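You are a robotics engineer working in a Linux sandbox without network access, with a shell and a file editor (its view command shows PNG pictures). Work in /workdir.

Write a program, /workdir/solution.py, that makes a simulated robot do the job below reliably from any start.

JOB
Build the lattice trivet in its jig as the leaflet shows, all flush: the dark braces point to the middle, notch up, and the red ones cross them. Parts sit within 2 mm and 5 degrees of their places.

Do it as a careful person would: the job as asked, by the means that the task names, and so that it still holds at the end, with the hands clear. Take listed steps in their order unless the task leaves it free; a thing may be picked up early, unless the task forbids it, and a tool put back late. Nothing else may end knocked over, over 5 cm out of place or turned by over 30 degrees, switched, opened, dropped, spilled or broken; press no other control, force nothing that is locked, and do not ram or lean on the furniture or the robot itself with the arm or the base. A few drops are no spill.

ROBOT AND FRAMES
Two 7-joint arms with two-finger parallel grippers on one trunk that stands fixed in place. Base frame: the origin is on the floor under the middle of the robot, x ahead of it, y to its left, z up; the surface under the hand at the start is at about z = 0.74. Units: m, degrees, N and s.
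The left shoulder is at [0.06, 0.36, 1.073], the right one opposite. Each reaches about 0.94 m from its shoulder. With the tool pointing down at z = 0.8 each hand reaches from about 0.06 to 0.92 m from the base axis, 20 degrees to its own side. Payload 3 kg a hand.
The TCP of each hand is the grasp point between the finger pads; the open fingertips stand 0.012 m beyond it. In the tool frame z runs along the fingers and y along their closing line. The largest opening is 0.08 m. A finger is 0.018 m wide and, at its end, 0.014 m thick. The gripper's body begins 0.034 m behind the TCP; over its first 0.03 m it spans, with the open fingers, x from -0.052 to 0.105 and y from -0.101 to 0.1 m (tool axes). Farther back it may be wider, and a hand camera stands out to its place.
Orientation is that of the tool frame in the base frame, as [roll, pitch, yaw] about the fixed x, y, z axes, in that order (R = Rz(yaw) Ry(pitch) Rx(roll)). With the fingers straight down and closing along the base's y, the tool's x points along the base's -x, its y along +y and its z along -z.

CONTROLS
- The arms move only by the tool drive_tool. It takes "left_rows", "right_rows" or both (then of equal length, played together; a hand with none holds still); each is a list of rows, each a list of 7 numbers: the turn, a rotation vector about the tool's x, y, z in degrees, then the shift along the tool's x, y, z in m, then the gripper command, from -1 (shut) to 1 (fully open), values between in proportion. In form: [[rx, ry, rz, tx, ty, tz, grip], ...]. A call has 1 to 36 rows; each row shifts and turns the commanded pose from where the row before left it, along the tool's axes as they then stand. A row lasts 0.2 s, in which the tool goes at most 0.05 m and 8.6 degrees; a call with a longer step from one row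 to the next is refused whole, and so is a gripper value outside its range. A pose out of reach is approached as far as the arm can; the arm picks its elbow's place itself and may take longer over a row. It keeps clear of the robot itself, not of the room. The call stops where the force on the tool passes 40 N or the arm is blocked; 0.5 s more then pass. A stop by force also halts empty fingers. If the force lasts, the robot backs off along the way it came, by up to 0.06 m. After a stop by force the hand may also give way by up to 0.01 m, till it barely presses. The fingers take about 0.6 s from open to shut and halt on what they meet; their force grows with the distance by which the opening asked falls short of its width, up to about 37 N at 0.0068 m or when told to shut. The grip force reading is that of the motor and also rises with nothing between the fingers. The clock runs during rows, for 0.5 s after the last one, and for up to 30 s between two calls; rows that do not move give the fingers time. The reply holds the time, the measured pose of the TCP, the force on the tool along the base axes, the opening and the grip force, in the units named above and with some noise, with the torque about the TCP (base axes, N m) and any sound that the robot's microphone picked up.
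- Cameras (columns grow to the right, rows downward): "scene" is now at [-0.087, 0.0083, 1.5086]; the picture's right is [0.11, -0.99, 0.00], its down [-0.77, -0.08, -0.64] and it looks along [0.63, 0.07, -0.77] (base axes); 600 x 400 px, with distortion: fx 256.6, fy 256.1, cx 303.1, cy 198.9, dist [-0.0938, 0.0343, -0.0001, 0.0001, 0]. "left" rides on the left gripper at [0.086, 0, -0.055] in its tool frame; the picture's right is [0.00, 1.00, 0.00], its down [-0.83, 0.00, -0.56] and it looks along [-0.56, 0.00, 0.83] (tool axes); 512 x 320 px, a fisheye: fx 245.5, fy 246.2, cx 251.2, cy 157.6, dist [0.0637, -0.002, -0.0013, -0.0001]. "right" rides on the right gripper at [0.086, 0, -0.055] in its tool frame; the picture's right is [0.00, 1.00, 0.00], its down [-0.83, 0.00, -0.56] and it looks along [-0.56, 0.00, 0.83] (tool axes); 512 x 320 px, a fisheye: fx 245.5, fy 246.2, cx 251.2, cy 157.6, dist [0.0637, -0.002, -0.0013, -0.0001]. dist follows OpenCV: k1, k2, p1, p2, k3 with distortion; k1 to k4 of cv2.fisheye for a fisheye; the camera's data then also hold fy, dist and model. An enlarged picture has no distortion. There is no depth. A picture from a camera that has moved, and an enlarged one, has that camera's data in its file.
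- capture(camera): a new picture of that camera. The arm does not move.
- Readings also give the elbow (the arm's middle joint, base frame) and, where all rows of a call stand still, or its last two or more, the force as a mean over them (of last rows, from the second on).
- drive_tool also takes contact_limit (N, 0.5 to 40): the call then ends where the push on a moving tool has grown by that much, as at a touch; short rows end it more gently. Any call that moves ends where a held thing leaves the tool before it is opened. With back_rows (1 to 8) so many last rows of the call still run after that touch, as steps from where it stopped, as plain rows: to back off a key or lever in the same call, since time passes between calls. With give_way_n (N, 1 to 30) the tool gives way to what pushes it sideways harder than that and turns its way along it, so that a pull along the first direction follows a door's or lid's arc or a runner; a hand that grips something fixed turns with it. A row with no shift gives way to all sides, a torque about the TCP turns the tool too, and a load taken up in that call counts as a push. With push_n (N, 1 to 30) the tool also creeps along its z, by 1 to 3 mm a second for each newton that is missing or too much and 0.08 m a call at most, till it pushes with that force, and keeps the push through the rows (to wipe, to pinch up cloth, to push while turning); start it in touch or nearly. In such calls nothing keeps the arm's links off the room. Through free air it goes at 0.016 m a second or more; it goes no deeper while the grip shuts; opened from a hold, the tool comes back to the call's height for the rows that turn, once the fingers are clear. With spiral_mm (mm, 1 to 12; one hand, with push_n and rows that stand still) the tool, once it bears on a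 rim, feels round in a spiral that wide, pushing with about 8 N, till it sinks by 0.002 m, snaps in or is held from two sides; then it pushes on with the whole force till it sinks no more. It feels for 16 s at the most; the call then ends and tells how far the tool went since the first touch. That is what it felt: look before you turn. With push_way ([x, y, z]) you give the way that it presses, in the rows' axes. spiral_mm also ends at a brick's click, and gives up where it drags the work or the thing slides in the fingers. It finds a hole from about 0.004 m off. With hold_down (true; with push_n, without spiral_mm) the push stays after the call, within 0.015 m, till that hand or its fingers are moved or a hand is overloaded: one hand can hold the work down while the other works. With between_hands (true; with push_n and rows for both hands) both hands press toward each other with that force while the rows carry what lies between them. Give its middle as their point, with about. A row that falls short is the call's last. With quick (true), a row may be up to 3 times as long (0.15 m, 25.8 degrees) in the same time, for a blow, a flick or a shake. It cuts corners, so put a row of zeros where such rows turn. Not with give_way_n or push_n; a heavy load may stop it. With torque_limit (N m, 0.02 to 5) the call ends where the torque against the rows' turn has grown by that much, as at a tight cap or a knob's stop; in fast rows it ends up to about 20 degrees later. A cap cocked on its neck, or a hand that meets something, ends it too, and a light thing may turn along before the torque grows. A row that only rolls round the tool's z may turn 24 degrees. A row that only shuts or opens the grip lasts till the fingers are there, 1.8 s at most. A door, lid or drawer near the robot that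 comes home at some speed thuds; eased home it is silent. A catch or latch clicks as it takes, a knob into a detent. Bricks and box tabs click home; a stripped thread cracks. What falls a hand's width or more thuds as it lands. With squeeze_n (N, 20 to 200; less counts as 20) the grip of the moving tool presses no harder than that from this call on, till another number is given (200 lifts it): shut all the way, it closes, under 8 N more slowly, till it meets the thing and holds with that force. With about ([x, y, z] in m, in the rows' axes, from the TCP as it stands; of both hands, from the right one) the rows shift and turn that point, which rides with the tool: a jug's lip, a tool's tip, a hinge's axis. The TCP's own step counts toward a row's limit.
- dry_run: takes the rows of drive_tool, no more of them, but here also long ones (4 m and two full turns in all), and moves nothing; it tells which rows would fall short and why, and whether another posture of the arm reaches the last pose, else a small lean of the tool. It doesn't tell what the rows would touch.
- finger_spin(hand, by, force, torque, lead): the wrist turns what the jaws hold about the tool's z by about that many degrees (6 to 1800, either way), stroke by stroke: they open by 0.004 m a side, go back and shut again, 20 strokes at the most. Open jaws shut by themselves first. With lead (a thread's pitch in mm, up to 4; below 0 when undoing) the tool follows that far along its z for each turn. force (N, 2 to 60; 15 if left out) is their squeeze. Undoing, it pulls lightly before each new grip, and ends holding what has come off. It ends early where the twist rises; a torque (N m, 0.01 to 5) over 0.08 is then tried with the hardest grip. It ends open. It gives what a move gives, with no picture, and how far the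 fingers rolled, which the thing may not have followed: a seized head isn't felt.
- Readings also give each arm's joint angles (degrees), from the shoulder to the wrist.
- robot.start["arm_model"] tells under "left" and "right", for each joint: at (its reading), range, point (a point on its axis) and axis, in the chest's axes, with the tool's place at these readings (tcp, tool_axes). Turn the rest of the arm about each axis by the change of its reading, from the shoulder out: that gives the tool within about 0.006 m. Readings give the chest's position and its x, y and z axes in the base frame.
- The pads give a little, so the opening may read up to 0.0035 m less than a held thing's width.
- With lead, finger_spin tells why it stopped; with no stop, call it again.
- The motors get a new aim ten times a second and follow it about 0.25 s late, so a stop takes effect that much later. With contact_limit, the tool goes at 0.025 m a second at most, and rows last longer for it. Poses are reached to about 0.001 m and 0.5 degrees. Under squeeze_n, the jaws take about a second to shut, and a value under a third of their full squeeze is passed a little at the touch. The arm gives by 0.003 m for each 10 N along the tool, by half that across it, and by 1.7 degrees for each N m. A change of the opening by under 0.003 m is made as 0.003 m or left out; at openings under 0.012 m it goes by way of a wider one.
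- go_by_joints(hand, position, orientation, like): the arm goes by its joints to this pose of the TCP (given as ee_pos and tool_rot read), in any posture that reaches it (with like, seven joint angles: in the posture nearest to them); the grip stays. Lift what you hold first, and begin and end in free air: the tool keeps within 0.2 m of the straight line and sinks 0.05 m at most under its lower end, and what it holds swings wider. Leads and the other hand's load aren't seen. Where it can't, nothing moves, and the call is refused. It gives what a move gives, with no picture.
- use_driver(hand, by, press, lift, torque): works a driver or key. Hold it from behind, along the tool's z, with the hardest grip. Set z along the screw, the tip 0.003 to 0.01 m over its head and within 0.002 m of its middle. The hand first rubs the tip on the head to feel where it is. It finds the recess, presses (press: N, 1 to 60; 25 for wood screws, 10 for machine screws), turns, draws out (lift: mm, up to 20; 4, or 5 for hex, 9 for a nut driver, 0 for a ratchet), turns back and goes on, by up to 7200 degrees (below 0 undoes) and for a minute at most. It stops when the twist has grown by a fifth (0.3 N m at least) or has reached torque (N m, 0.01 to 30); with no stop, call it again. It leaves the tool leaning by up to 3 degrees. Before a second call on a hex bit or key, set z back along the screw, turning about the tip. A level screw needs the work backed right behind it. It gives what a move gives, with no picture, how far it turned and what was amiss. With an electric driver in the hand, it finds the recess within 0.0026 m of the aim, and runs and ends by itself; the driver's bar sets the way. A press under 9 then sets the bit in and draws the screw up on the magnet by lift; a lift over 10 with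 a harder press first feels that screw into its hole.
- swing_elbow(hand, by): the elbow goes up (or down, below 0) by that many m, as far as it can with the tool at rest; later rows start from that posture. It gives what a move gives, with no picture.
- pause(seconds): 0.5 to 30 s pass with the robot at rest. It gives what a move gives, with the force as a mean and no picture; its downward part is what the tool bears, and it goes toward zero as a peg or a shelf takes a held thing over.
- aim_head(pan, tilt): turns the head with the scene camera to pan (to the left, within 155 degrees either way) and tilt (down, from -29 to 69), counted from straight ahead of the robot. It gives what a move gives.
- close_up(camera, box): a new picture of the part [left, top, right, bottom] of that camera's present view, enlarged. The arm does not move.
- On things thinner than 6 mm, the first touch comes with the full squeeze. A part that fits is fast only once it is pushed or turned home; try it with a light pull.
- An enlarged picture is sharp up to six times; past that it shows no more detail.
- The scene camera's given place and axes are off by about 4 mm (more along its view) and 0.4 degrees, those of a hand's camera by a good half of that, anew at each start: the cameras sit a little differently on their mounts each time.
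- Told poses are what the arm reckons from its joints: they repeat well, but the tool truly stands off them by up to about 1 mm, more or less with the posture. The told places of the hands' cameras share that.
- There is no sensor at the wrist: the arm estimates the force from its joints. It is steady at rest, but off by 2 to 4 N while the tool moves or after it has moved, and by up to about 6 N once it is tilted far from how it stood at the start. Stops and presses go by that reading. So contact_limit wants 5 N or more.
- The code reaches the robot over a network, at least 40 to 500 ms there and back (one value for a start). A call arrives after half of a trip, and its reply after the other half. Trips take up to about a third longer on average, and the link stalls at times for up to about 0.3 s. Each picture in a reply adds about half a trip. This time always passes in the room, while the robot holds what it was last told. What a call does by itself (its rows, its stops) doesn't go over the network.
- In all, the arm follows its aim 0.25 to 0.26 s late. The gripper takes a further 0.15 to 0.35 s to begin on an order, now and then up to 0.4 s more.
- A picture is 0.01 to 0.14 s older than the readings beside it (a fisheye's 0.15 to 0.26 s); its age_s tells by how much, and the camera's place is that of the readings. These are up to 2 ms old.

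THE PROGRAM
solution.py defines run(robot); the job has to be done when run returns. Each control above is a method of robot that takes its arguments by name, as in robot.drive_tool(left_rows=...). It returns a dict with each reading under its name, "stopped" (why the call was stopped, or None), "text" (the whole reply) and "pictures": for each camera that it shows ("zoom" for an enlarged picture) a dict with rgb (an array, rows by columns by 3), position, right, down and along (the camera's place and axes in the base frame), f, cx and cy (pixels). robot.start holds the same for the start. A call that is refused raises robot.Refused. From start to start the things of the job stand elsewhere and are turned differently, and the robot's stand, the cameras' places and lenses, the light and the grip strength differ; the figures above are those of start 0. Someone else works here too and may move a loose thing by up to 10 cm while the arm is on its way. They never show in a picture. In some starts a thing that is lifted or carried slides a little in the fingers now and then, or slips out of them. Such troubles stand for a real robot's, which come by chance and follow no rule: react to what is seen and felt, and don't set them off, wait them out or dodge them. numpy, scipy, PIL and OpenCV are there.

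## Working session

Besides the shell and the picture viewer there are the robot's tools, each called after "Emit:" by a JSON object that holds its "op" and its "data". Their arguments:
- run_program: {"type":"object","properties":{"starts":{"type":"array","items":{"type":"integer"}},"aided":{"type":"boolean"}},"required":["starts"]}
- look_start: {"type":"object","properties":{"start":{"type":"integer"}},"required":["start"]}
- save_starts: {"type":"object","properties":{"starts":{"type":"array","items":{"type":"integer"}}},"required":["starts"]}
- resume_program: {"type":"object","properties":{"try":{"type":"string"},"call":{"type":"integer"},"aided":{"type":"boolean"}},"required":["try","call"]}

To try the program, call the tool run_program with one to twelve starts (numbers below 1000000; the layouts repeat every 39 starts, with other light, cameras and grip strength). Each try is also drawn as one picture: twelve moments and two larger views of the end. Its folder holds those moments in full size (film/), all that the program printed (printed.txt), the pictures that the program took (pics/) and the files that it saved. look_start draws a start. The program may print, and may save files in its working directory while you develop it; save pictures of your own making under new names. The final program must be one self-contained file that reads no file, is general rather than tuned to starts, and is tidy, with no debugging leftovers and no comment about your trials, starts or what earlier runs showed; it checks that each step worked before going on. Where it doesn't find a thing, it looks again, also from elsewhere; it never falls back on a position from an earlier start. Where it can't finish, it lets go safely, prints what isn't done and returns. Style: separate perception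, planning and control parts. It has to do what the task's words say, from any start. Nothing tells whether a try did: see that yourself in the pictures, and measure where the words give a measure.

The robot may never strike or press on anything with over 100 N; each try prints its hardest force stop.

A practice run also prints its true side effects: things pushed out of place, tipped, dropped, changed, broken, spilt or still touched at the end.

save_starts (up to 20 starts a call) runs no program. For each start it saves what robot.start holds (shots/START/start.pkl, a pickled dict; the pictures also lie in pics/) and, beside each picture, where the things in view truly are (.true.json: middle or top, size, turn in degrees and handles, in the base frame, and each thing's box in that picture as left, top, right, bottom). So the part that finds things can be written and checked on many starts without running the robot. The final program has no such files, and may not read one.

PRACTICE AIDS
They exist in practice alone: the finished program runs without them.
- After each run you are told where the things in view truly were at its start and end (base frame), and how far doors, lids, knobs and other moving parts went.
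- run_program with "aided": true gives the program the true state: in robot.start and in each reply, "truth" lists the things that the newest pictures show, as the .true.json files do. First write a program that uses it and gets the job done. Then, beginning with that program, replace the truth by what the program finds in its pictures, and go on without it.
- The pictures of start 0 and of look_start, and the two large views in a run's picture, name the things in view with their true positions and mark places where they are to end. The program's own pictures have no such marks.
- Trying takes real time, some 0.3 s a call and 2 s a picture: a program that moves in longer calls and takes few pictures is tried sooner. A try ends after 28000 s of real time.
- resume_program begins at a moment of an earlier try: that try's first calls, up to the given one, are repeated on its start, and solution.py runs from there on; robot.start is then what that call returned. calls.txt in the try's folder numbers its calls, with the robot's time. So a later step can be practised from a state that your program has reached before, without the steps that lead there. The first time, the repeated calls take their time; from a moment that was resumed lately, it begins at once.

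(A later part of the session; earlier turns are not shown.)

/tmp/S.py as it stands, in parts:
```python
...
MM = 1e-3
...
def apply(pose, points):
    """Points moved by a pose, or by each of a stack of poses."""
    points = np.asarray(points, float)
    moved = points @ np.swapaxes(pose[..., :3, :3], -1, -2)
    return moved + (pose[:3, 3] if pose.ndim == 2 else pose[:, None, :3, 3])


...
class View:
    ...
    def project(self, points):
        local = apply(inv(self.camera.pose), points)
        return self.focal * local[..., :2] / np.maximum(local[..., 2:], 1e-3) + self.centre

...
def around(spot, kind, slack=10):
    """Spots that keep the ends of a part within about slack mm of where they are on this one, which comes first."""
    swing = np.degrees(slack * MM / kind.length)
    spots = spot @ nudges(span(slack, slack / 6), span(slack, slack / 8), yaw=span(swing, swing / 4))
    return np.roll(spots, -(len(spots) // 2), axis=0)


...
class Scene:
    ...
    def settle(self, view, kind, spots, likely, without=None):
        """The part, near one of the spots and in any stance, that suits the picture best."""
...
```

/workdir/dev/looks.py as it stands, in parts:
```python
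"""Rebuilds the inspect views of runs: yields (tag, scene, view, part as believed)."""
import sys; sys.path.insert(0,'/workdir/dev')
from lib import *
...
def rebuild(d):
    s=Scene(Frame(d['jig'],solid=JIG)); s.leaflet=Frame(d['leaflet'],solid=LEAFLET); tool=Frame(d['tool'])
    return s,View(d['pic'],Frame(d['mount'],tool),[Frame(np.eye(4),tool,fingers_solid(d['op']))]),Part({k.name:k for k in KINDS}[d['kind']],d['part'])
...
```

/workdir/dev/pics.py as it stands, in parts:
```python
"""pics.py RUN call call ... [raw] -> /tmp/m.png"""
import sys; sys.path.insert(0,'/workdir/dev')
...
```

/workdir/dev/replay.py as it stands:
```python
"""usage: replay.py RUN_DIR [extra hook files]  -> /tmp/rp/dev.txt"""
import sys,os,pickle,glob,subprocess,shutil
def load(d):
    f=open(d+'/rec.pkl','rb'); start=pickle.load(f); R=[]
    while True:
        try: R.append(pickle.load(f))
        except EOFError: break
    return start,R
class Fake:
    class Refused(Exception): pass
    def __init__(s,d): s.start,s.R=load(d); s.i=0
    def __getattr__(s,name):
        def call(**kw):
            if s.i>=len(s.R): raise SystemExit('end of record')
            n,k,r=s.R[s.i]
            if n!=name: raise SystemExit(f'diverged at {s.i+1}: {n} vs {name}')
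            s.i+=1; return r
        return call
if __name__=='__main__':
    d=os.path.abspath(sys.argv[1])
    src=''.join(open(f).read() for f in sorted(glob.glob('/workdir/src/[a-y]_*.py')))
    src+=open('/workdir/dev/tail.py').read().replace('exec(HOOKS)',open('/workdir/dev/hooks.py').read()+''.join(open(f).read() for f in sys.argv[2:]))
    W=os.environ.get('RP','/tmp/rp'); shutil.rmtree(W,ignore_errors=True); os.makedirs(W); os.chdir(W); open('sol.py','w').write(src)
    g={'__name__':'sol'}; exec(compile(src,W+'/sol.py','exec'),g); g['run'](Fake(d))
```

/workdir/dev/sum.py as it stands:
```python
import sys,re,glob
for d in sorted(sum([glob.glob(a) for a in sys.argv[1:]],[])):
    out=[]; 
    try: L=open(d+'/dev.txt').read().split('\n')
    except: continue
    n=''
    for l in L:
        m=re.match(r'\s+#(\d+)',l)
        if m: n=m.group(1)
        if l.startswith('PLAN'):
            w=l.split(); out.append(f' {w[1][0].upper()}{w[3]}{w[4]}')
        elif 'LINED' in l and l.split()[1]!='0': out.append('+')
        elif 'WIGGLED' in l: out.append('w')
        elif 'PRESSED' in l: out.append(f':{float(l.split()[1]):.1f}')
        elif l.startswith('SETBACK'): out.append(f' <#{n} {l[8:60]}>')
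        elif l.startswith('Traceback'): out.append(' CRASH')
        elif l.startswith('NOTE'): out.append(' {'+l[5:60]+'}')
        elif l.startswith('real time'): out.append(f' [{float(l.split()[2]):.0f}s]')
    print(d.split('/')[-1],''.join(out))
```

```bash
cd /workdir && python3 dev/sum.py 'runs/020*'; cat dev/show.sh; W=200 bash dev/show.sh 'PLAN|SETBACK|SURVEY|NOTE|SETTLE|left the|RELEASE' runs/020_start17 | tail -90
```

```text
020_start10  L1r:-0.3:-0.2 L2rww:0.0:0.0 L3rw:0.1:0.0 L4lw:-0.2:0.0 U1l:-0.2:-0.3 U2l:-0.2:-0.1 U3l:-0.1:0.0 U4l:-0.2:-0.2 D1r:0.1 D2r <#379 the dark brace has slid in the fingers> {check proud [] gone []                                 } D2r:-0.2 D3r+:0.1 D4r:0.1 R1l+:0.2 R2l:0.0 R3l+:0.0 R4lF R4l:-0.1 {check proud [] gone []                                 } [1680s]
020_start11  L1lww:-0.6:-0.7 L2rw:-0.5:-0.4 L3r:0.2:0.1 L4r:-0.0:0.2 U1l:-0.6:-0.7 U2l:-0.5:-0.6 U3l:-0.6:-0.5 U4l:-0.2:-0.4 D1l:-0.3 D2r:0.3 D3r:0.3 D4r:0.5 R1l:-0.4 R2l:-0.4 R3l:-0.3 R4lF R4l:-0.3 {check proud [] gone []                                 } [1324s]
020_start12  L1r:-0.2:-0.2 L2rww:-0.3:-0.1 L3r <#108 a bar is not in the right hand> {check proud [] gone []                                 } L3r:-0.1:-0.1 L4r:-0.1:-0.1 U1l:-0.2:-0.1 U2l:-0.2:-0.2 U3r <#269 a bar is not in the right hand> {check proud [] gone []                                 } U3r:-0.1:-0.1 U4l:-0.4:-0.1 D1r:-0.8 D2r:0.1 D3r:-0.1 D4r:0.1 R1l:0.0 R2lF R2r:0.1 R3l:-0.1 R4l <#586 a red brace is not in the left hand> {check proud [] gone []                                 } R4l:-0.1 {check proud [] gone []                                 } [1597s]
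020_start13  L1rw:0.2:0.2 L2r:0.2:0.2 L3r+:-0.0:0.1 L4r:0.1:0.1 U1l:-0.5:-0.7 U2l:-0.4:-0.7 U3lw:-0.5:-0.6 U4l:-0.6:-0.5 D1r:0.2 D2r+:0.3 D3r D3r:-0.0 D4rH D4rH D4lH D4l:-0.4 R1l:-0.4 R2l+:-0.2 R3l:-0.4 R4l:-0.5 {check proud [] gone []                                 } [1628s]
020_start14  L1lw:0.3:0.3 L2r:-0.2:-0.4 L3r:-0.4:-0.3 L4r:-0.3:-0.3 U1l:0.1:0.1 U2l:-0.1:0.0 U3l:0.0:0.4 U4l:0.1:-0.1 D1r:-0.1 D2r:-0.5 D3r:-0.2 D4r:-0.1 R1l:0.3 R2l:0.3 R3l:0.0 R4l:-0.1 {check proud [] gone []                                 } [1211s]
020_start15  L1l <#45 a bar is not in the left hand> {check proud [] gone []                                 } L1l+w:0.1:-0.3 L2r:0.1:-0.1 L3r:0.1:-0.1 L4rw:0.1:0.2 U1l:-0.2:-0.1 U2l:-0.2:0.1 U3l:0.1:0.1 U4l:-0.1:-0.2 D1r:-0.2 D2r:0.0 D3rF D3r:-0.1 D4rF D4r:0.1 R1l:-0.1 R2lF R2r:0.3 R3l+:0.1 R4lF R4l:-0.2 {check proud [] gone []                                 } [1612s]
020_start16  L1r:-0.3:-0.5 L2r:-0.5:-0.3 L3r:-0.5:-0.5 L4r:-0.2:-0.3 U1l:0.1:0.2 U2l:0.1:0.1 U3l:0.1:0.1 U4lw:-0.0:0.2 D1r:-0.4 D2r:-0.6 D3rF D3r D3rF D3r:-0.4 D4rH D4rH D4lH D4l:0.1 R1l:0.2 R2l+:0.2 R3l:0.2 R4l:0.4 {check proud [] gone []                                 } [1638s]
020_start17  L1r:-0.6:-0.6 L2r:0.5:0.6 L3r:0.3:0.6 L4r:0.3:0.1 U1lw:-0.8:-0.6 U2l <#215 the bar has slid in the fingers> <#217 a bar is not in the left hand> U2lF U2l <#248 a bar is not where it was> {check proud [] gone []                                 } U2lwww:-0.5:-0.7 U3lwww:-0.6:-0.6 U4lw:-0.5:-0.7 D1l:-0.6 D2r:-0.3 D3rF D3r:-0.1 D4rF D4r:0.8 R1l:-0.5 R2l:-0.5 R3l:-0.5 R4l <#589 the fingers met something beside a red brace> {check proud [] gone []                                 } R4l <#609 the fingers met something beside a red brace> {check proud [] gone []                                 } R4l <#629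 the fingers met something beside a red brace> {check proud [] gone []                                 } R4l+++ <#688 red brace 4 does not go in> {check proud [] gone []                                 } R4l:-0.3 {check proud [] gone []                                 } [1974s]
020_start18  L1r:-0.2:-0.4 L2r:0.1:0.4 L3r:0.1:0.1 L4r:-0.1:0.3 U1lw:-0.2:-0.2 U2l:-0.3:-0.3 U3l:-0.3:-0.5 U4l:-0.3:-0.4 D1r:-0.6 D2r:0.1 D3r:0.3 D4r:0.2 R1l <#419 a red brace is not in the left hand> {check proud [] gone []                                 } R1l:-0.3 R2l:-0.4 R3l:-0.1 R4lF R4lF R4lH R4l:-0.6 {check proud [] gone []                                 } [1559s]
020_start19  L1l <#44 a bar is not in the left hand> {check proud [] gone []                                 } L1lw:-0.5:-0.5 L2l:-0.1:-0.1 L3rw:-0.2:-0.1 L4rw:0.1:0.1 U1l:-0.1:-0.2 U2l:-0.2:-0.6 U3l:-0.4:-0.3 U4l:-0.1:-0.1 D1rF D1l:-0.2 D2rF D2rF D2l:-1.0 D3rF D3l <#425 a dark brace is not where it was> {check proud [] gone []                                 } D3rH D3l:-0.1 D4rH D4r D4rH <#528 a dark brace is not in the right hand> {check proud [] gone []                                 } D4l D4lH D4l <#592 the dark brace has slid in the fingers> {check proud [] gone []                                 } D4l:-0.1 R1l:-0.3 R2l++:-0.3 R3l+:-0.3 R4lF R4l:-0.1 {check proud [] gone []                                 } [2032s]
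020_start8  L1lwww:0.1:0.5 L2r:-0.1:0.1 L3r:0.1:0.2 L4r:0.1:0.2 U1l:0.1:0.1 U2l:0.1:-0.1 U3l:0.2:0.1 U4l:-0.1:-0.1 D1l:0.1 D2r:0.1 D3r:0.1 D4rF D4r:0.1 R1l:0.1 R2l <#459 a red brace is not in the left hand> {check proud [] gone []                                 } R2l:0.1 R3l:0.1 R4lF R4lF R4l:0.1 {check proud [] gone []                                 } [1504s]
020_start9  L1l:-0.1:0.1 L2rw:-0.3:-0.3 L3r:-0.2:-0.3 L4rF L4r:-0.2:-0.1 U1l:-0.1:0.1 U2l:0.1:-0.1 U3l:-0.1:0.1 U4l:0.1:-0.1 D1r:-0.1 D2r+:-0.2 D3r:-0.2 D4r <#441 a dark brace is not in the right hand> {check proud ['dark brace 2'] gone []                   }:-0.1 D4r:-0.3 R1l+:0.1 R2l:-0.1 R3l:-0.1 R4l:0.2 {check proud [] gone []                                 } [1620s]
d=${2:-$(ls -d /workdir/runs/*|tail -1)}; echo $d; sed -n '/^PLAN/,$p' $d/dev.txt | grep -v close_up | grep -E "${1:-.}" | sed 's/np.float64//g; s/array//g; s/  */ /g; s/\[ /[/g' | cut -c1-${W:-200}
 SETTLE [-0.25 -1.4 0.55 0. 0. -0.05] 0 0.89
 RELEASE
PLAN lower bar 4 r 0.36 b0[653,-184]-87 pick [180, 0, -87] put [531.94 84.96] [-180, 0, -90] 24
 SETTLE [-0.38 0.91 0.69 0. 0. -0.11] 0 0.91
 RELEASE
PLAN upper bar 1 l 0.31 b180[583,349]2 pick [180, 0, 2] put [624.86 53.71] [180, 0, 0] 24
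 SETTLE [-0.4 1.25 -0.13 0. 0. 0.05] 180 0.93
 RELEASE
PLAN upper bar 2 l 0.32 b180[612,386]4 pick [180, 0, 4] put [625.69 115.48] [180, 0, 0] 24
 SETTLE [-0.64 1.5 -0.09 -0. -0. 0.13] 180 0.93
SETBACK the bar has slid in the fingers
 #217 t=421.6 l n=19 [629.9 97.5 813.6] [179.1, -0.1, 22.6] F [0.9, 1.4, -0.1] w 0.0 stopped in row 6 (left hand): the held thing left the tool; the commanded pose is now the 
SETBACK a bar is not in the left hand
SURVEY head leaflet [169.09 -21.56 -0.7 ] jig 0.96 missing [0, 0, 0] r180[820,341]6 r180[567,423]4 r180[463,434]4 r180[821,418]-20 b180[655,252]4 b180[655,295]-5 d0[742,-152]-83 d0[698,-108]-80 d0[699
SURVEY hand leaflet [169.09 -21.56 -0.7 ] jig 0.89 missing [0, 0, 0] b180[655,252]4 b180[655,295]-5 d0[742,-152]-83 d0[698,-107]-80 b180![596,164,778][0,0,-2]
PLAN upper bar 2 lF 0.39 b180![596,164,778][0,0,-2] pick [180, 0, -2] put [439.06 129.21] [180, 0, 90] 24
 SETTLE [0. 2.2 -0.5 0. 0. -0.03] 180 0.67
 RELEASE
PLAN upper bar 2 l 0.28 b180[439,128]90 pick [-180, 0, 90] put [625.09 115.48] [180, 0, 0] 24
 SETTLE [14.07 0.24 0.43 -0. 0. -0.05] 180 0.55
SETBACK a bar is not where it was
SURVEY head leaflet [169.41 -21.57 -0.66] jig 0.96 missing [0, 0, 0] r180[821,341]5 r180[567,423]4 r180[463,435]4 r180[821,417]-20 b180[440,157]-90 b180[655,252]3 b180[655,294]-5 d0[742,-152]-83 d0[69
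SURVEY hand leaflet [169.41 -21.57 -0.66] jig 0.95 missing [0, 0, 0] b180[440,157]-90
NOTE check proud [] gone [] [0.98 0.97 0.98 0.96 0.95]
PLAN upper bar 2 l 0.27 b180[440,157]-90 pick [180, 0, 90] put [625.09 115.48] [180, 0, 180] 24
 SETTLE [0.07 -1.12 -0.09 0. 0. -0.09] 180 0.91
 RELEASE
PLAN upper bar 3 l 0.96 b180[655,294]-5 pick [180, 0, 175] put [625.08 -8.8 ] [180, 0, 180] 24
 SETTLE [-0.94 0.28 -0.03 -0. -0. -0.03] 180 0.89
 RELEASE
PLAN upper bar 4 l 0.96 b180[655,252]3 pick [180, 0, 3] put [625.85 177.06] [180, 0, 0] 24
 SETTLE [-0.46 1.46 -0.2 0. -0. 0.02] 180 0.93
 RELEASE
PLAN dark brace 1 l 0.98 d0[698,-107]-80 pick [180, 7, 100] put [687.57 146.16] [180, 7, -135] 23
 SETTLE [0.34 0.57 -0.94 0. 0. 0.03] 0 0.93
 RELEASE
PLAN dark brace 2 r 0.37 d0[698,-205]77 pick [180, 0, -103] put [686.84 22.93] [180, 0, 135] 23
 SETTLE [0.84 -0.8 0.19 0. 0. -0.39] 0 0.93
 RELEASE
PLAN dark brace 3 rF 1.68 d0[742,-152]-83 pick [180, -24, 97] put [591.11 -219.7 ] [180, -24, -150] 23
 SETTLE [0.07 1.58 0.31 0. 0. 0.03] 0 0.93
 RELEASE
PLAN dark brace 3 r 0.32 d0[591,-220]30 pick [-180, 0, -150] put [563.11 146.88] [180, 0, 135] 23
 SETTLE [-0.41 -0.14 -0.15 0. 0. -0.16] 0 0.91
 RELEASE
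PLAN dark brace 4 rF 2.99 d0[860,-242]-28 pick [-170, -12, -30] put [640.83 -319.84] [180, -12, 180] 23
 SETTLE [0.38 0.25 0.21 0. 0. -0.29] 0 0.81
 RELEASE
PLAN dark brace 4 r 0.33 d0[641,-320]180 pick [180, 0, 180] put [562.77 22.88] [180, 0, 45] 23
 SETTLE [0.5 0.13 -0.39 0. 0. -0.08] 0 0.92
 RELEASE
PLAN red brace 1 l 2.58 r180[463,435]4 pick [180, 0, 4] put [687.51 146.55] [180, 0, 135] 23
 SETTLE [-1.78 0.62 -1.14 -0. 0. -0.07] 180 0.94
 RELEASE
PLAN red brace 2 l 2.62 r180[567,423]4 pick [180, 0, 4] put [687.17 23.05] [180, 0, 45] 23
 SETTLE [-1.46 1.04 -1. 0. 0. -0.1 ] 180 0.94
 RELEASE
PLAN red brace 3 l 2.74 r180[821,417]-20 pick [180, 0, 160] put [563.34 147.34] [180, 0, -135] 23
 SETTLE [-1.61 0.65 -1.06 0. -0. -0.24] 180 0.96
 RELEASE
PLAN red brace 4 l 8.11 r180[821,341]5 pick [-180, 21, -175] put [563.19 23.28] [180, 21, 135] 23
 SETTLE [-0.16 1.12 -1.13 0. 0. -0.09] 180 0.96
SETBACK the fingers met something beside a red brace
SURVEY head leaflet [169.8 -20.9 -0.77] jig 0.96 missing [0, 0, 0] r180[821,342]5
SURVEY hand leaflet [169.8 -20.9 -0.77] jig 0.78 missing [0, 0, 0] r180[820,341]5
NOTE check proud [] gone [] [0.96 0.95 0.97 0.98 0.92 0.95 0.84 0.92 0.9 0.9 0.88 0.93 0.92 0.92 0.92]
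PLAN red brace 4 l 7.48 r180[820,341]5 pick [180, 21, -175] put [563.19 23.28] [180, 21, 135] 23
 SETTLE [0.37 0.99 -1.03 0. 0. -0.06] 180 0.97
SETBACK the fingers met something beside a red brace
SURVEY head leaflet [169.45 -20.96 -0.64] jig 0.96 missing [0, 0, 0] r180[821,342]5
SURVEY hand leaflet [169.45 -20.96 -0.64] jig 0.79 missing [0, 0, 0] r180[820,341]5
NOTE check proud [] gone [] [0.97 0.97 0.96 0.98 0.92 0.94 0.81 0.91 0.91 0.9 0.85 0.9 0.92 0.93 0.93]
PLAN red brace 4 l 7.77 r180[820,341]5 pick [180, -21, 5] put [563.19 23.28] [180, -21, 135] 23
 SETTLE [1.02 1.79 0.25 0. 0. 0.05] 180 0.93
SETBACK the fingers met something beside a red brace
SURVEY head leaflet [170.63 -20.76 -0.92] jig 0.96 missing [0, 0, 0] r180[821,343]5
SURVEY hand leaflet [170.63 -20.76 -0.92] jig 0.78 missing [0, 0, 0] r180[820,341]5
NOTE check proud [] gone [] [0.95 0.93 0.97 0.98 0.91 0.94 0.84 0.91 0.89 0.9 0.89 0.92 0.93 0.91 0.93]
PLAN red brace 4 l 6.95 r180[820,341]5 pick [180, -21, 5] put [563.19 23.28] [180, -21, 135] 23
 SETTLE [1.21 1.33 0.3 0. -0. -0.09] 180 0.93
SETBACK red brace 4 does not go in
 RELEASE
SURVEY head leaflet [170.38 -20.73 -0.81] jig 0.95 missing [0, 0, 0] r180[438,36]-60
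SURVEY hand leaflet [170.38 -20.73 -0.81] jig 0.91 missing [0, 0, 0] r180[438,35]-60
NOTE check proud [] gone [] [0.96 0.97 0.97 0.97 0.93 0.93 0.74 0.92 0.86 0.91 0.9 0.83 0.91 0.88 0.97]
PLAN red brace 4 l 2.62 r180[438,35]-60 pick [180, 0, 120] put [563.43 22.79] [180, 0, 135] 23
 SETTLE [0.31 -0.37 -0.86 0. 0. -0.03] 180 0.95
 RELEASE
SURVEY head leaflet [170.81 -20.76 -0.98] jig 0.95 missing [0, 0, 0] 
NOTE check proud [] gone [] [0.97 0.96 0.97 0.97 0.95 0.95 0.8 0.87 0.87 0.91 0.9 0.88 0.91 0.91 0.95 0.93]
```

```bash
cd /workdir && W=220 bash dev/show.sh '.' runs/020_start17 | awk '/#57[0-9] /{f=1} f' | head -150
```

```text
 #570 t=1145.5 l n=6 [564.1 148.1 794.3] [-179.9, -4.8, -134.8] F [1.7, 0.7, 2.2] w 0.0064 
 SIGHT h [0.31 -0.51 -1.14 -0.24 -0.14 0.33] arm [-0.06 0.27 -1.37 -0. ] part-goal [0.03 0.22 -23.51 0.06 -4.69 -0.04] sup 0.92 0.96 lat [0.44 0.38 -0.03]
 HEIGHTS [26.45 20.56] 23.4
 #572 t=1148.2 l n=3 [563. 147.7 794.2] [-179.8, -4.1, -134.7] F [0.4, 0.3, 2.9] w 0.0064 
 #573 t=1149.3 l n=3 [562.9 147.3 793.2] [-179.8, -4.1, -134.8] F [-0.6, -0.1, 1.2] w 0.0064 
 #574 t=1150.5 l n=3 [563.3 147.3 793.2] [-179.8, -4.1, -134.8] F [-0.3, -0.5, 1.6] w 0.0064 
 LINED 0 [0.26 -0.03 0.23 0.04 -0.01 -0.05]
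 #575 t=1151.5 l n=2 [563.8 148.2 787.2] [-179.8, -4.1, -134.8] F [0.7, -0.4, 2.7] w 0.0064 
 #576 t=1153.1 l n=5 [563.6 147.7 783.3] [-179.8, -0.1, -134.7] F [0.8, 0.3, 1.9] w 0.0064 
 SIGHT h [0.71 -0.54 -1.37 -0.33 -0.05 0.33] arm [0.14 -0.1 -0.9 0.06] part-goal [-0.42 0.54 -12.22 0.11 -0.09 -0.08] sup 0.94 0.93 lat [0.43 0.39 -0.02]
 HEIGHTS [12.28 12.16] 12.2
 #578 t=1155.5 l n=1 [563.5 147.5 782.2] [-179.8, -0.2, -134.7] F [1.0, 0.4, 1.7] w 0.0064 
 RELEASE
 #579 t=1157.2 l n=1 [563.6 147.6 782.2] [-179.8, -0.2, -134.7] F [1.0, 0.2, 1.6] w 0.0136 
 #580 t=1158.2 l n=2 [564.5 147.6 802.5] [-179.8, -0.2, -134.7] F [1.2, 0.3, 1.6] w 0.0136 
 #581 t=1159.2 l n=2 [563.6 147.8 804.5] [179.8, -0.5, -135.2] F [0.5, -0.6, 0.9] w 0.0 
 #582 t=1162.2 l n=11 [564. 147.3 781.4] [179.8, -0.5, -135.2] F [1.1, 0.0, 3.5] w 0.0 stopped in row 11 (left hand): the force on the tool changed by as much as was asked; the 
 PRESSED -0.45 left 0.1
 #583 t=1163.2 l n=2 [563.9 147. 801.4] [179.8, -0.5, -135.2] F [1.2, 0.3, 2.1] w 0.0 
PLAN red brace 4 l 8.11 r180[821,341]5 pick [-180, 21, -175] put [563.19 23.28] [180, 21, 135] 23
 #584 t=1166.8 l n=13 [816. 341.7 810.4] [180.0, 20.7, -174.7] F [0.4, -0.8, 2.9] w 0.0232 
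 #585 t=1167.5 l n=1 [816.3 340.1 812.7] [180.0, 20.7, -174.7] F [0.4, 0.8, 1.7] w 0.0232 
 SETTLE [-0.16 1.12 -1.13 0. 0. -0.09] 180 0.96
 #587 t=1168.9 l n=2 [815.8 341.4 792.9] [180.0, 20.7, -174.6] F [1.7, 0.2, 2.5] w 0.0232 
 #588 t=1170.1 l n=3 [816.1 341.3 782.6] [180.0, 20.7, -174.6] F [2.1, -1.0, 2.1] w 0.0232 
 #589 t=1172.2 l n=7 [816.5 340.9 768.3] [-179.9, 20.7, -174.7] F [0.6, -0.7, 2.2] w 0.0232 stopped in row 7 (left hand): the force on the tool changed by as much as was asked; the c
SETBACK the fingers met something beside a red brace
 #590 t=1173.4 l n=3 [816.6 340.9 804.1] [-180.0, 20.7, -174.7] F [1.1, -0.6, 1.2] w 0.0232 
 #591 t=1179.9 l n=29 [349.4 859. 932. ] [179.8, -0.1, -119.9] F [1.6, 0.9, 1.7] w 0.0232 
 #592 t=1180.7 l n=1 [349.3 859.8 930. ] [179.7, -0.1, -119.9] F [0.9, 1.3, 2.5] w 0.0232 
 #593 aim_head 
 #594 capture 
SURVEY head leaflet [169.8 -20.9 -0.77] jig 0.96 missing [0, 0, 0] r180[821,342]5
 #601 t=1197.3 l n=28 [817.9 382.5 945. ] [179.4, -34.0, -89.5] F [1.3, 0.0, 3.2] w 0.08 
 #602 t=1198.1 l n=1 [816.8 381.2 947.8] [179.4, -34.0, -89.5] F [1.3, -0.4, 2.5] w 0.08 
SURVEY hand leaflet [169.8 -20.9 -0.77] jig 0.78 missing [0, 0, 0] r180[820,341]5
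NOTE check proud [] gone [] [0.96 0.95 0.97 0.98 0.92 0.95 0.84 0.92 0.9 0.9 0.88 0.93 0.92 0.92 0.92]
PLAN red brace 4 l 7.48 r180[820,341]5 pick [180, 21, -175] put [563.19 23.28] [180, 21, 135] 23
 #604 t=1212.0 l n=36 [801.4 339.4 812.8] [-179.7, 20.4, -174.4] F [0.2, 0.2, 0.0] w 0.0232 
 #605 t=1213.0 l n=2 [815.2 339.9 812.8] [-179.7, 20.5, -174.4] F [-1.1, 1.0, -0.7] w 0.0232 
 SETTLE [0.37 0.99 -1.03 0. 0. -0.06] 180 0.97
 #607 t=1214.3 l n=2 [815.3 341. 792.9] [-179.7, 20.6, -174.4] F [-1.5, 0.3, 2.2] w 0.0232 
 #608 t=1215.5 l n=3 [815.8 341.1 782.4] [-179.7, 20.5, -174.4] F [-0.1, 1.2, 2.6] w 0.0232 
 #609 t=1217.5 l n=7 [816.5 340.7 765.9] [-179.1, 20.9, -174.5] F [-1.5, 1.0, 6.2] w 0.0232 
SETBACK the fingers met something beside a red brace
 #610 t=1218.7 l n=3 [816.4 340.6 805.1] [-179.9, 20.6, -174.6] F [0.9, 0.5, 0.7] w 0.0232 
 #611 t=1225.2 l n=29 [348.2 858.6 932.4] [180.0, -0.3, -119.8] F [1.8, 0.4, 1.2] w 0.0232 
 #612 t=1226.0 l n=1 [350.9 859.7 930. ] [-180.0, -0.4, -119.8] F [0.5, 0.3, 2.3] w 0.0232 
 #613 aim_head 
 #614 capture 
SURVEY head leaflet [169.45 -20.96 -0.64] jig 0.96 missing [0, 0, 0] r180[821,342]5
 #621 t=1243.1 l n=28 [818.1 381.7 945.3] [179.5, -34.1, -89.4] F [-1.0, 0.2, 3.0] w 0.0796 
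 #622 t=1243.9 l n=1 [816.9 380.6 947.2] [179.5, -34.1, -89.4] F [-0.2, 0.7, 2.6] w 0.0796 
SURVEY hand leaflet [169.45 -20.96 -0.64] jig 0.79 missing [0, 0, 0] r180[820,341]5
NOTE check proud [] gone [] [0.97 0.97 0.96 0.98 0.92 0.94 0.81 0.91 0.91 0.9 0.85 0.9 0.92 0.93 0.93]
PLAN red brace 4 l 7.77 r180[820,341]5 pick [180, -21, 5] put [563.19 23.28] [180, -21, 135] 23
 #624 t=1258.0 l n=36 [674.4 354.8 863.9] [-179.5, -25.8, 102.4] F [1.4, -0.5, -0.9] w 0.0224 
 #625 t=1264.2 l n=28 [815.5 340.1 813.2] [179.8, -20.4, 5.5] F [-1.5, 0.2, 1.8] w 0.0224 
 SETTLE [1.02 1.79 0.25 0. 0. 0.05] 180 0.93
 #627 t=1265.5 l n=2 [816.1 341.5 794.4] [179.8, -20.5, 5.5] F [-0.7, -0.8, 1.9] w 0.0224 
 #628 t=1266.8 l n=3 [817.1 342.5 784. ] [179.8, -20.4, 5.5] F [1.0, -2.3, 2.8] w 0.0224 
 #629 t=1269.0 l n=7 [817.4 342.2 767.1] [179.8, -20.4, 5.5] F [0.8, -0.4, 1.6] w 0.0224 stopped in row 7 (left hand): the force on the tool changed by as much as was asked; the c
SETBACK the fingers met something beside a red brace
 #630 t=1270.2 l n=3 [817.6 342.5 804.1] [179.8, -20.5, 5.5] F [0.3, -1.2, 1.5] w 0.0224 
 #631 t=1278.0 l n=36 [451.8 822.9 911.1] [179.9, -3.8, -158.3] F [1.5, 0.5, 0.7] w 0.0224 
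 #632 t=1281.4 l n=14 [350.1 858.9 931.6] [179.5, -0.3, -119.9] F [1.8, 0.0, 0.3] w 0.0224 
 #633 aim_head 
 #634 capture 
SURVEY head leaflet [170.63 -20.76 -0.92] jig 0.96 missing [0, 0, 0] r180[821,343]5
 #641 t=1298.6 l n=28 [818.7 382.4 947.1] [179.3, -33.9, -89.7] F [-0.1, -0.2, 1.7] w 0.0796 
SURVEY hand leaflet [170.63 -20.76 -0.92] jig 0.78 missing [0, 0, 0] r180[820,341]5
NOTE check proud [] gone [] [0.95 0.93 0.97 0.98 0.91 0.94 0.84 0.91 0.89 0.9 0.89 0.92 0.93 0.91 0.93]
PLAN red brace 4 l 6.95 r180[820,341]5 pick [180, -21, 5] put [563.19 23.28] [180, -21, 135] 23
 #643 t=1312.9 l n=36 [675.9 354.8 863.3] [-179.5, -25.8, 102.5] F [0.9, 0.6, -0.4] w 0.0232 
 #644 t=1319.0 l n=28 [815.6 339.8 812.7] [-180.0, -20.4, 5.5] F [-0.5, -0.2, 1.4] w 0.0232 
 SETTLE [1.21 1.33 0.3 0. -0. -0.09] 180 0.93
 #646 t=1320.4 l n=2 [816.8 340.8 793.7] [179.9, -20.5, 5.6] F [-1.2, -0.3, 1.8] w 0.0232 
 #647 t=1321.6 l n=3 [817. 342.2 784.2] [-180.0, -20.5, 5.6] F [-0.1, -1.4, 2.4] w 0.0232 
 #648 t=1323.6 l n=7 [816.4 342.2 764.3] [179.8, -20.6, 5.5] F [-0.8, -1.0, 4.2] w 0.0232 
 #649 t=1324.8 l n=1 [816.3 342.2 764.2] [179.8, -20.6, 5.5] F [0.1, -0.2, 2.9] w 0.006 
 #650 t=1326.0 l n=3 [816.7 342.2 815.9] [179.8, -20.5, 5.5] F [0.8, 0.7, 1.3] w 0.006 
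 #651 t=1333.0 l n=32 [566.8 18.6 818. ] [-179.8, -20.9, 135.0] F [0.5, 0.7, 0.7] w 0.006 
 #652 t=1333.8 l n=1 [566.9 20. 815. ] [-179.8, -20.9, 134.9] F [0.9, 0.0, 1.3] w 0.006 
 SIGHT h [2.62 -0.38 -0.11 0.17 -0.23 -0.03] arm [0.03 0.05 -1.07 0.02] part-goal [1.42 -0.12 -41.26 0.37 -0.26 -0.23] sup 0.94 0.92 lat [0.52 0.38 -0. ]
 HEIGHTS [41.42 41.1 ] 41.3
 #654 t=1336.4 l n=2 [568.3 19.5 815. ] [-179.9, -17.3, 135.0] F [-0.4, -0.2, 0.5] w 0.006 
 #655 t=1338.4 l n=7 [568.2 19.3 796.4] [-179.8, -17.4, 134.9] F [1.4, 1.9, 1.3] w 0.006 
 SIGHT h [3.09 -0.41 -0.31 0.18 -0.39 -0.02] arm [0.01 0.13 -0.58 0.02] part-goal [-0.3 0.36 -22.15 0.38 -3.93 -0.2 ] sup 0.96 0.92 lat [0.49 0.33 -0.02]
 HEIGHTS [24.62 19.69] 22.6
 #657 t=1341.2 l n=3 [567.8 18.3 796.9] [-179.9, -17.4, 134.9] F [1.7, 2.4, 0.5] w 0.006 
 #658 t=1342.3 l n=3 [568.1 18.6 796.6] [-179.8, -17.4, 134.9] F [2.4, 1.7, 1.1] w 0.006 
 LINED 0 [0.07 -0.09 0.3 0.42 0.07 -0.06]
 #659 t=1343.3 l n=2 [568.3 18.4 791.5] [-179.9, -17.4, 134.9] F [2.3, 1.0, 1.1] w 0.006 
 #660 t=1344.9 l n=5 [568.8 18.8 791.1] [-179.9, -20.7, 135.0] F [-2.9, 3.4, 11.3] w 0.006 
 SIGHT h [3.12 -0.42 -1.29 0.15 -1. 0.06] arm [0.2 0.16 -0.58 0.03] part-goal [-0.63 0.46 -18.18 0.35 -1.19 -0.22] sup 0.87 0.93 lat [0.47 0.17 0. ]
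 HEIGHTS [18.92 17.43] 18.3
 #662 t=1347.2 l n=2 [568.3 19. 805.2] [-179.5, -17.5, 134.7] F [0.9, 0.0, -0.8] w 0.006 
 SIGHT h [3.29 -0.4 -1.31 0.26 -1.23 -0.02] arm [0.27 0.3 -0.73 0.07] part-goal [-0.69 0.35 -32.15 0.71 -4.68 -0.07] sup 0.93 0.94 lat [0.5 0.24 0.02]
 HEIGHTS [35.08 29.22] 32.7
 #664 t=1349.9 l n=3 [567.9 18.8 804.8] [-179.7, -26.4, 134.7] F [1.2, 1.2, -1.0] w 0.006 
 #665 t=1351.3 l n=4 [568. 18.8 794. ] [-179.7, -26.4, 134.7] F [1.0, 0.4, 0.3] w 0.006 
 SIGHT h [2.83 -0.43 -1.16 0.07 -1.2 -0.01] arm [0.24 0.06 -0.71 0.07] part-goal [0.79 -0.22 -21.65 0.45 4.23 -0.01] sup 0.87 0.92 lat [0.43 0.11 0.02]
 HEIGHTS [18.99 24.3 ] 21.1
 #667 t=1353.8 l n=3 [568.7 18.8 795.1] [-179.7, -26.4, 134.7] F [1.8, -0.2, 0.6] w 0.006 
 #668 t=1355.0 l n=3 [568.8 17.6 795. ] [-179.7, -26.4, 134.7] F [0.9, -0.4, 0.9] w 0.006 
 #669 t=1356.2 l n=3 [568. 18.7 795.4] [-179.7, -26.4, 134.7] F [1.1, -0.6, 0.9] w 0.006 
 LINED 1 [0.27 0.01 -0.32 0.4 0.23 0.21]
 #670 t=1357.3 l n=2 [567.9 18.4 793.7] [-179.7, -26.3, 134.7] F [2.3, -0.1, 1.4] w 0.006 stopped in row 2 (left hand): the force on the tool changed by as much as was asked; the c
 #671 t=1358.3 l n=2 [567.3 18.8 803.9] [-179.6, -26.3, 134.7] F [0.0, -0.5, -0.6] w 0.006 
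 SIGHT h [3.02 -0.41 -1.24 0.14 -1.42 -0.09] arm [0.15 0.07 -0.53 0.07] part-goal [1.37 -0.72 -31.48 0.57 4.02 -0.15] sup 0.84 0.92 lat [0.41 0.09 0.02]
 HEIGHTS [28.95 34. ] 31.0
 #673 t=1360.9 l n=3 [567.9 18.7 804.3] [-179.7, -18.4, 134.7] F [2.6, -0.2, 0.1] w 0.006 
 #674 t=1362.1 l n=3 [568. 18.8 796.3] [-179.7, -18.5, 134.7] F [1.4, -0.9, 1.5] w 0.006 
 SIGHT h [3.25 -0.42 -1.24 0.13 -1.55 -0.07] arm [-0.07 0.19 -0.66 0.06] part-goal [-0.8 -0.09 -23.09 0.51 -3.94 -0.07] sup 0.94 0.92 lat [0.51 0.07 -0.02]
 HEIGHTS [25.56 20.61] 23.5
 #676 t=1364.7 l n=3 [568.4 18.6 795.9] [179.7, -18.4, 134.9] F [1.4, -0.8, 1.9] w 0.006 
 #677 t=1365.9 l n=3 [568. 18.3 795.9] [179.7, -18.3, 134.9] F [2.6, 0.0, 0.9] w 0.006 
 LINED 2 [-0.05 -0.15 -0.09 -0.03 -0.14 -0.08]
 #678 t=1366.9 l n=2 [568.1 18.5 790.9] [179.7, -18.4, 134.9] F [2.5, 0.4, 1.0] w 0.006 
 #679 t=1368.9 l n=5 [567.6 19. 789.7] [179.6, -22.0, 134.9] F [0.7, 1.7, 2.3] w 0.006 stopped in row 5 (left hand): the force on the tool changed by as much as was asked; the c
 SIGHT h [3.05 -0.4 -2.07 0.09 -2.13 -0.03] arm [-0.09 -0.3 -0.99 0.05] part-goal [-0.46 -0.56 -17.8 -0.16 -1.1 0.02] sup 0.8 0.92 lat [0.43 0.02 0.09]
 HEIGHTS [18.49 17.11] 17.9
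 #681 t=1371.2 l n=2 [567.1 18.2 803.1] [179.3, -18.7, 134.7] F [0.5, 0.8, -0.6] w 0.006 
 SIGHT h [3.31 -0.46 -2.07 0.12 -2.38 -0.04] arm [0.3 0.75 -0.68 0.04] part-goal [-0.65 -0.4 -30.8 -0.46 -4.62 0.3 ] sup 0.83 0.94 lat [0.51 0.13 0.07]
 HEIGHTS [33.7 27.9] 31.3
 #683 t=1374.0 l n=3 [566.3 17.9 803.6] [179.7, -27.7, 134.6] F [1.5, 0.3, -1.3] w 0.006 
 #684 t=1375.4 l n=4 [566.4 18.4 793.2] [179.7, -27.7, 134.6] F [0.4, -0.1, 0.0] w 0.006 
 SIGHT h [2.74 -0.44 -1.89 -0. -2.33 0.06] arm [0.23 0.09 -0.6 0.07] part-goal [1.23 -1.43 -21.4 -0.17 4.44 0.45] sup 0.78 0.93 lat [0.43 0.06 0.07]
 HEIGHTS [18.61 24.18] 20.9
 #686 t=1377.9 l n=3 [567.5 18.9 794.5] [179.7, -27.6, 135.1] F [-0.1, 0.2, -0.6] w 0.006 
 LINED 3 [0.25 -0.15 0.09 -0.15 0.34 -0.03]
 #687 t=1379.1 l n=2 [569.1 19.2 792.6] [179.7, -27.5, 135.1] F [0.2, 0.7, 0.2] w 0.006 stopped in row 2 (left hand): the force on the tool changed by as much as was asked; the c
 #688 t=1380.1 l n=2 [567.9 18.2 803. ] [179.7, -27.5, 135.1] F [1.1, 0.1, -1.3] w 0.006 
SETBACK red brace 4 does not go in
 #689 t=1381.1 l n=2 [567.9 18.1 813.8] [179.7, -27.6, 135.1] F [1.5, 0.2, -0.3] w 0.006 
 #690 t=1382.9 l n=6 [442.3 27.6 812.8] [-179.8, -23.8, 119.7] F [2.7, 0.1, -0.4] w 0.006 
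 SIGHT h [-4.16 -0.52 0.63 -0.28 -1.57 -0.07] arm [0.08 0.51 -1.17 0.02] part-goal [89.03 -82.5 -35.98 -0.21 1.32 15.08] sup 0.85 0.92 lat [0.55 0.03 0.1 ]
 #692 t=1384.7 l n=2 [440.3 32.1 787. ] [-179.4, -23.0, 119.5] F [2.2, 0.0, -0.8] w 0.006 
 #693 t=1387.2 l n=11 [440.1 32.1 766.2] [-179.4, -23.0, 119.5] F [1.6, 1.0, 0.6] w 0.006 stopped in row 10 (left hand): the force on the tool changed by as much as was asked; the 
 RELEASE
 #694 t=1388.4 l n=1 [440.1 32.1 766.2] [-179.4, -23.0, 119.5] F [1.7, 0.9, 0.4] w 0.0192 
 #695 t=1389.7 l n=3 [439.8 31.9 805.1] [-179.4, -23.0, 119.5] F [1.3, 1.2, -1.5] w 0.0192 
 #696 t=1390.7 l n=2 [439.8 31.8 805. ] [-179.4, -23.0, 119.5] F [1.5, 1.1, -1.3] w 0.0192 
 #697 t=1398.5 l n=36 [352.8 859.3 935.5] [179.6, -0.1, -120.4] F [2.3, 0.3, 1.4] w 0.0192 
 #698 t=1399.3 l n=1 [350.4 859.6 929.8] [179.6, -0.1, -120.4] F [2.4, -0.5, 1.0] w 0.0192 
 #699 aim_head 
 #700 capture 
SURVEY head leaflet [170.38 -20.73 -0.81] jig 0.95 missing [0, 0, 0] r180[438,36]-60
 #707 t=1417.8 l n=34 [586.7 52.6 941.2] [179.4, -33.7, -119.6] F [1.1, 1.1, 2.0] w 0.0796 
 #708 t=1418.5 l n=1 [588. 53.5 947.2] [179.5, -33.7, -119.6] F [-0.4, -0.3, 1.3] w 0.0796 
```

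```bash
cd /workdir && cat > /tmp/v.py <<'EOF'
import sys; sys.path.insert(0,'/workdir/dev')
from looks import *
D=pickle.load(open('/workdir/data/looks020.pkl','rb'))
ims=[]
for d in D:
    if d['tag'] not in sys.argv[1:]: continue
    s,view,old=rebuild(d); kind=old.kind; spots=around(old.spot,kind)
    seen=s.settle(view,kind,spots,[old.stance])
    top=apply(seen.spot,np.array([[-12,0,17],[0,0,17],[12,0,17]])*MM); px=view.project(top)
    im=d['pic']['rgb'].copy(); c=px[1].round().astype(int)
    im=cv2.resize(im,None,fx=2,fy=2,interpolation=cv2.INTER_CUBIC)
    for p in px: cv2.circle(im,tuple((p*2).round().astype(int)),2,(0,255,0),-1)
    im=cv2.copyMakeBorder(im,250,250,250,250,0)[c[1]*2:c[1]*2+500,c[0]*2:c[0]*2+500]
    cv2.putText(im,d['tag'],(5,20),0,.6,(255,255,0),1); ims.append(np.clip(im*1.6,0,255).astype(np.uint8))
cv2.imwrite('/tmp/m.png',np.hstack(ims)[...,::-1])
EOF
python3 /tmp/v.py '0/15#419' '0/19#406' '0/10#465'; W=200 bash dev/show.sh 'PLAN|SETBACK|SURVEY|SETTLE|left the' runs/020_start19 | sed -n '/dark brace 1/,$p'
```

```text
PLAN dark brace 1 rF 0.52 d0[800,-138]-90 pick [180, 0, -90] put [587.32 -169.48] [180, 0, -60] 23
 SETTLE [-0.98 -0.52 -0.28 0. 0. -0.35] 0 0.91
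PLAN dark brace 1 l 0.41 d0[588,-170]-60 pick [180, 0, 120] put [787.13 147.02] [-180, 0, -135] 23
 SETTLE [0.73 0.56 -0.65 0. 0. 0.22] 0 0.95
PLAN dark brace 2 rF 0.55 d0[808,-392]34 pick [-180, 0, -146] put [587.39 -319.48] [180, 0, 120] 23
 SETTLE [0.05 0.78 -0.47 0. 0. 0.08] 180 0.94
PLAN dark brace 2 rF 2.25 d0[857,-193]82 pick [-170, 12, -96] put [587.34 -219.48] [180, 12, 0] 17
 SETTLE [0.5 0.45 -0.19 0. 0. -0.05] 0 0.81
PLAN dark brace 2 l 1.0 d0[588,-220]-179 pick [-180, 7, -179] put [786.72 23.12] [180, 7, 135] 23
 SETTLE [-0.62 -0.33 -0.62 0. 0. -0.05] 0 0.93
PLAN dark brace 3 rF 5.56 d0[898,-182]79 pick [180, -36, -11] put [587.32 -169.48] [180, -36, -180] 80
 SETTLE [0.22 0.38 -0.19 0. 0. -0.34] 0 0.91
 #416 t=788.0 r n=11 [589. -169.4 767.8] [180.0, -36.5, -179.6] F [0.5, -0.1, 2.6] w 0.0641 stopped in row 5 (right hand): the held thing left the tool; the commanded pose is now the
PLAN dark brace 3 l 0.41 d0[587,-169]-90 pick [180, 0, 90] put [662.66 147.06] [180, 0, 135] 23
 SETTLE [9.35 -8.49 -0.05 0. 0. 0.23] 0 0.01
SETBACK a dark brace is not where it was
SURVEY head leaflet [167.77 14.14 -1.13] jig 0.92 missing [0, 0, 0] r180[637,481]30 r180[652,430]8 r180[921,360]-18 r180[786,476]-27 d180[808,-392]34 d270[651,-146]83
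SURVEY hand leaflet [167.77 14.14 -1.13] jig 0.94 missing [0, 0, 0] d270[651,-147]83
PLAN dark brace 3 rH 1.7 d270[651,-147]83 pick [-180, 20, -97] put [510. 0.] [133, 14, 166] 33
 SETTLE [-0.32 0.97 -0.03 0. 0. -0.43] 270 0.96
PLAN dark brace 3 l 0.31 d0[488,31]-31 pick [180, 0, -31] put [662.66 147.06] [180, 0, 135] 23
 SETTLE [0.16 -0.04 -0.23 0. 0. 0.24] 0 0.97
PLAN dark brace 4 rH 0.3 d180[808,-392]34 pick [180, 20, -146] put [510. 0.] [133, 14, 166] 23
 SETTLE [0.65 -0.64 -0.04 -0. -0. 0.08] 0 0.94
PLAN dark brace 4 r 0.41 d0[808,-392]34 pick [-180, 0, -146] put [662.73 23.32] [180, 0, -135] 23
 SETTLE [0.07 0.63 -0.45 0. -0. 0.42] 180 0.96
PLAN dark brace 4 rH 0.3 d180[808,-391]35 pick [180, 20, -145] put [510. 0.] [133, 14, 166] 23
 SETTLE [-0.62 -0.26 -0.47 0. 0. -0.57] 180 0.96
 #528 t=1038.2 r n=21 [484.5 -12.7 892.1] [132.9, 13.5, 166.1] F [0.1, -2.6, 0.3] w 0.0 stopped in row 20 (right hand): the held thing left the tool; the commanded pose is now th
SETBACK a dark brace is not in the right hand
SURVEY head leaflet [167.86 14.28 -1.12] jig 0.93 missing [0, 0, 0] r180[636,480]29 r180[652,429]8 r180[920,360]-18 r180[786,475]-27 d90[510,23]71
SURVEY hand leaflet [167.86 14.28 -1.12] jig 0.94 missing [0, 0, 0] d0[513,20]72
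PLAN dark brace 4 l 0.33 d0[513,20]72 pick [180, 0, 72] put [662.73 23.32] [180, 0, 45] 23
 SETTLE [1.56 4.55 0.06 0. 0. -0.63] 90 0.93
PLAN dark brace 4 lH 1.58 d90[510,23]71 pick [180, 20, 71] put [510. 0.] [133, 14, -14] 33
 SETTLE [0.83 0.14 0.09 0. 0. -0.03] 90 0.97
PLAN dark brace 4 l 0.31 d0[488,30]90 pick [180, 0, 90] put [663.2 23.35] [180, 0, 45] 23
 SETTLE [-1.05 -0.29 -0.12 0. 0. 0.1 ] 0 0.96
SETBACK the dark brace has slid in the fingers
SURVEY head leaflet [167.82 14.08 -1.12] jig 0.93 missing [0, 0, 0] r180[636,481]29 r180[652,430]8 r180[920,359]-18 r180[786,475]-27 d0[537,81]-60
SURVEY hand leaflet [167.82 14.08 -1.12] jig 0.90 missing [0, 0, 0] d0[536,81]-60
PLAN dark brace 4 l 0.32 d0[536,81]-60 pick [180, 0, 120] put [663.23 23.1 ] [180, 0, -135] 23
 SETTLE [0.65 -0.18 -0.26 0. 0. 0.19] 0 0.97
PLAN red brace 1 l 2.66 r180[636,481]29 pick [180, 0, 29] put [787.16 147.34] [180, 0, 135] 23
 SETTLE [0.34 0.7 -0.19 -0. 0. -0.08] 180 0.94
PLAN red brace 2 l 4.62 r180[652,430]8 pick [180, -7, 8] put [786.57 23.67] [180, -7, 45] 23
 SETTLE [0.06 0.81 -0.37 0. 0. -0.03] 180 0.93
PLAN red brace 3 l 2.72 r180[786,475]-27 pick [180, 0, 153] put [662.85 146.93] [180, 0, -135] 23
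 SETTLE [0.48 0.61 -0.26 -0. 0. -0.1 ] 180 0.98
PLAN red brace 4 lF 2.24 r180[920,359]-18 pick [180, 22, 162] put [637.04 380.55] [-180, 22, -120] 23
 SETTLE [1.17 -0.03 -0.35 0. 0. -0.2 ] 180 0.98
PLAN red brace 4 l 2.65 r180[637,380]60 pick [180, 0, 60] put [662.72 23.06] [180, 0, 135] 23
 SETTLE [-1.26 0.64 -0.24 0. -0. -0.07] 180 0.92
SURVEY head leaflet [167.96 13.96 -1.03] jig 0.91 missing [0, 0, 0] 
```

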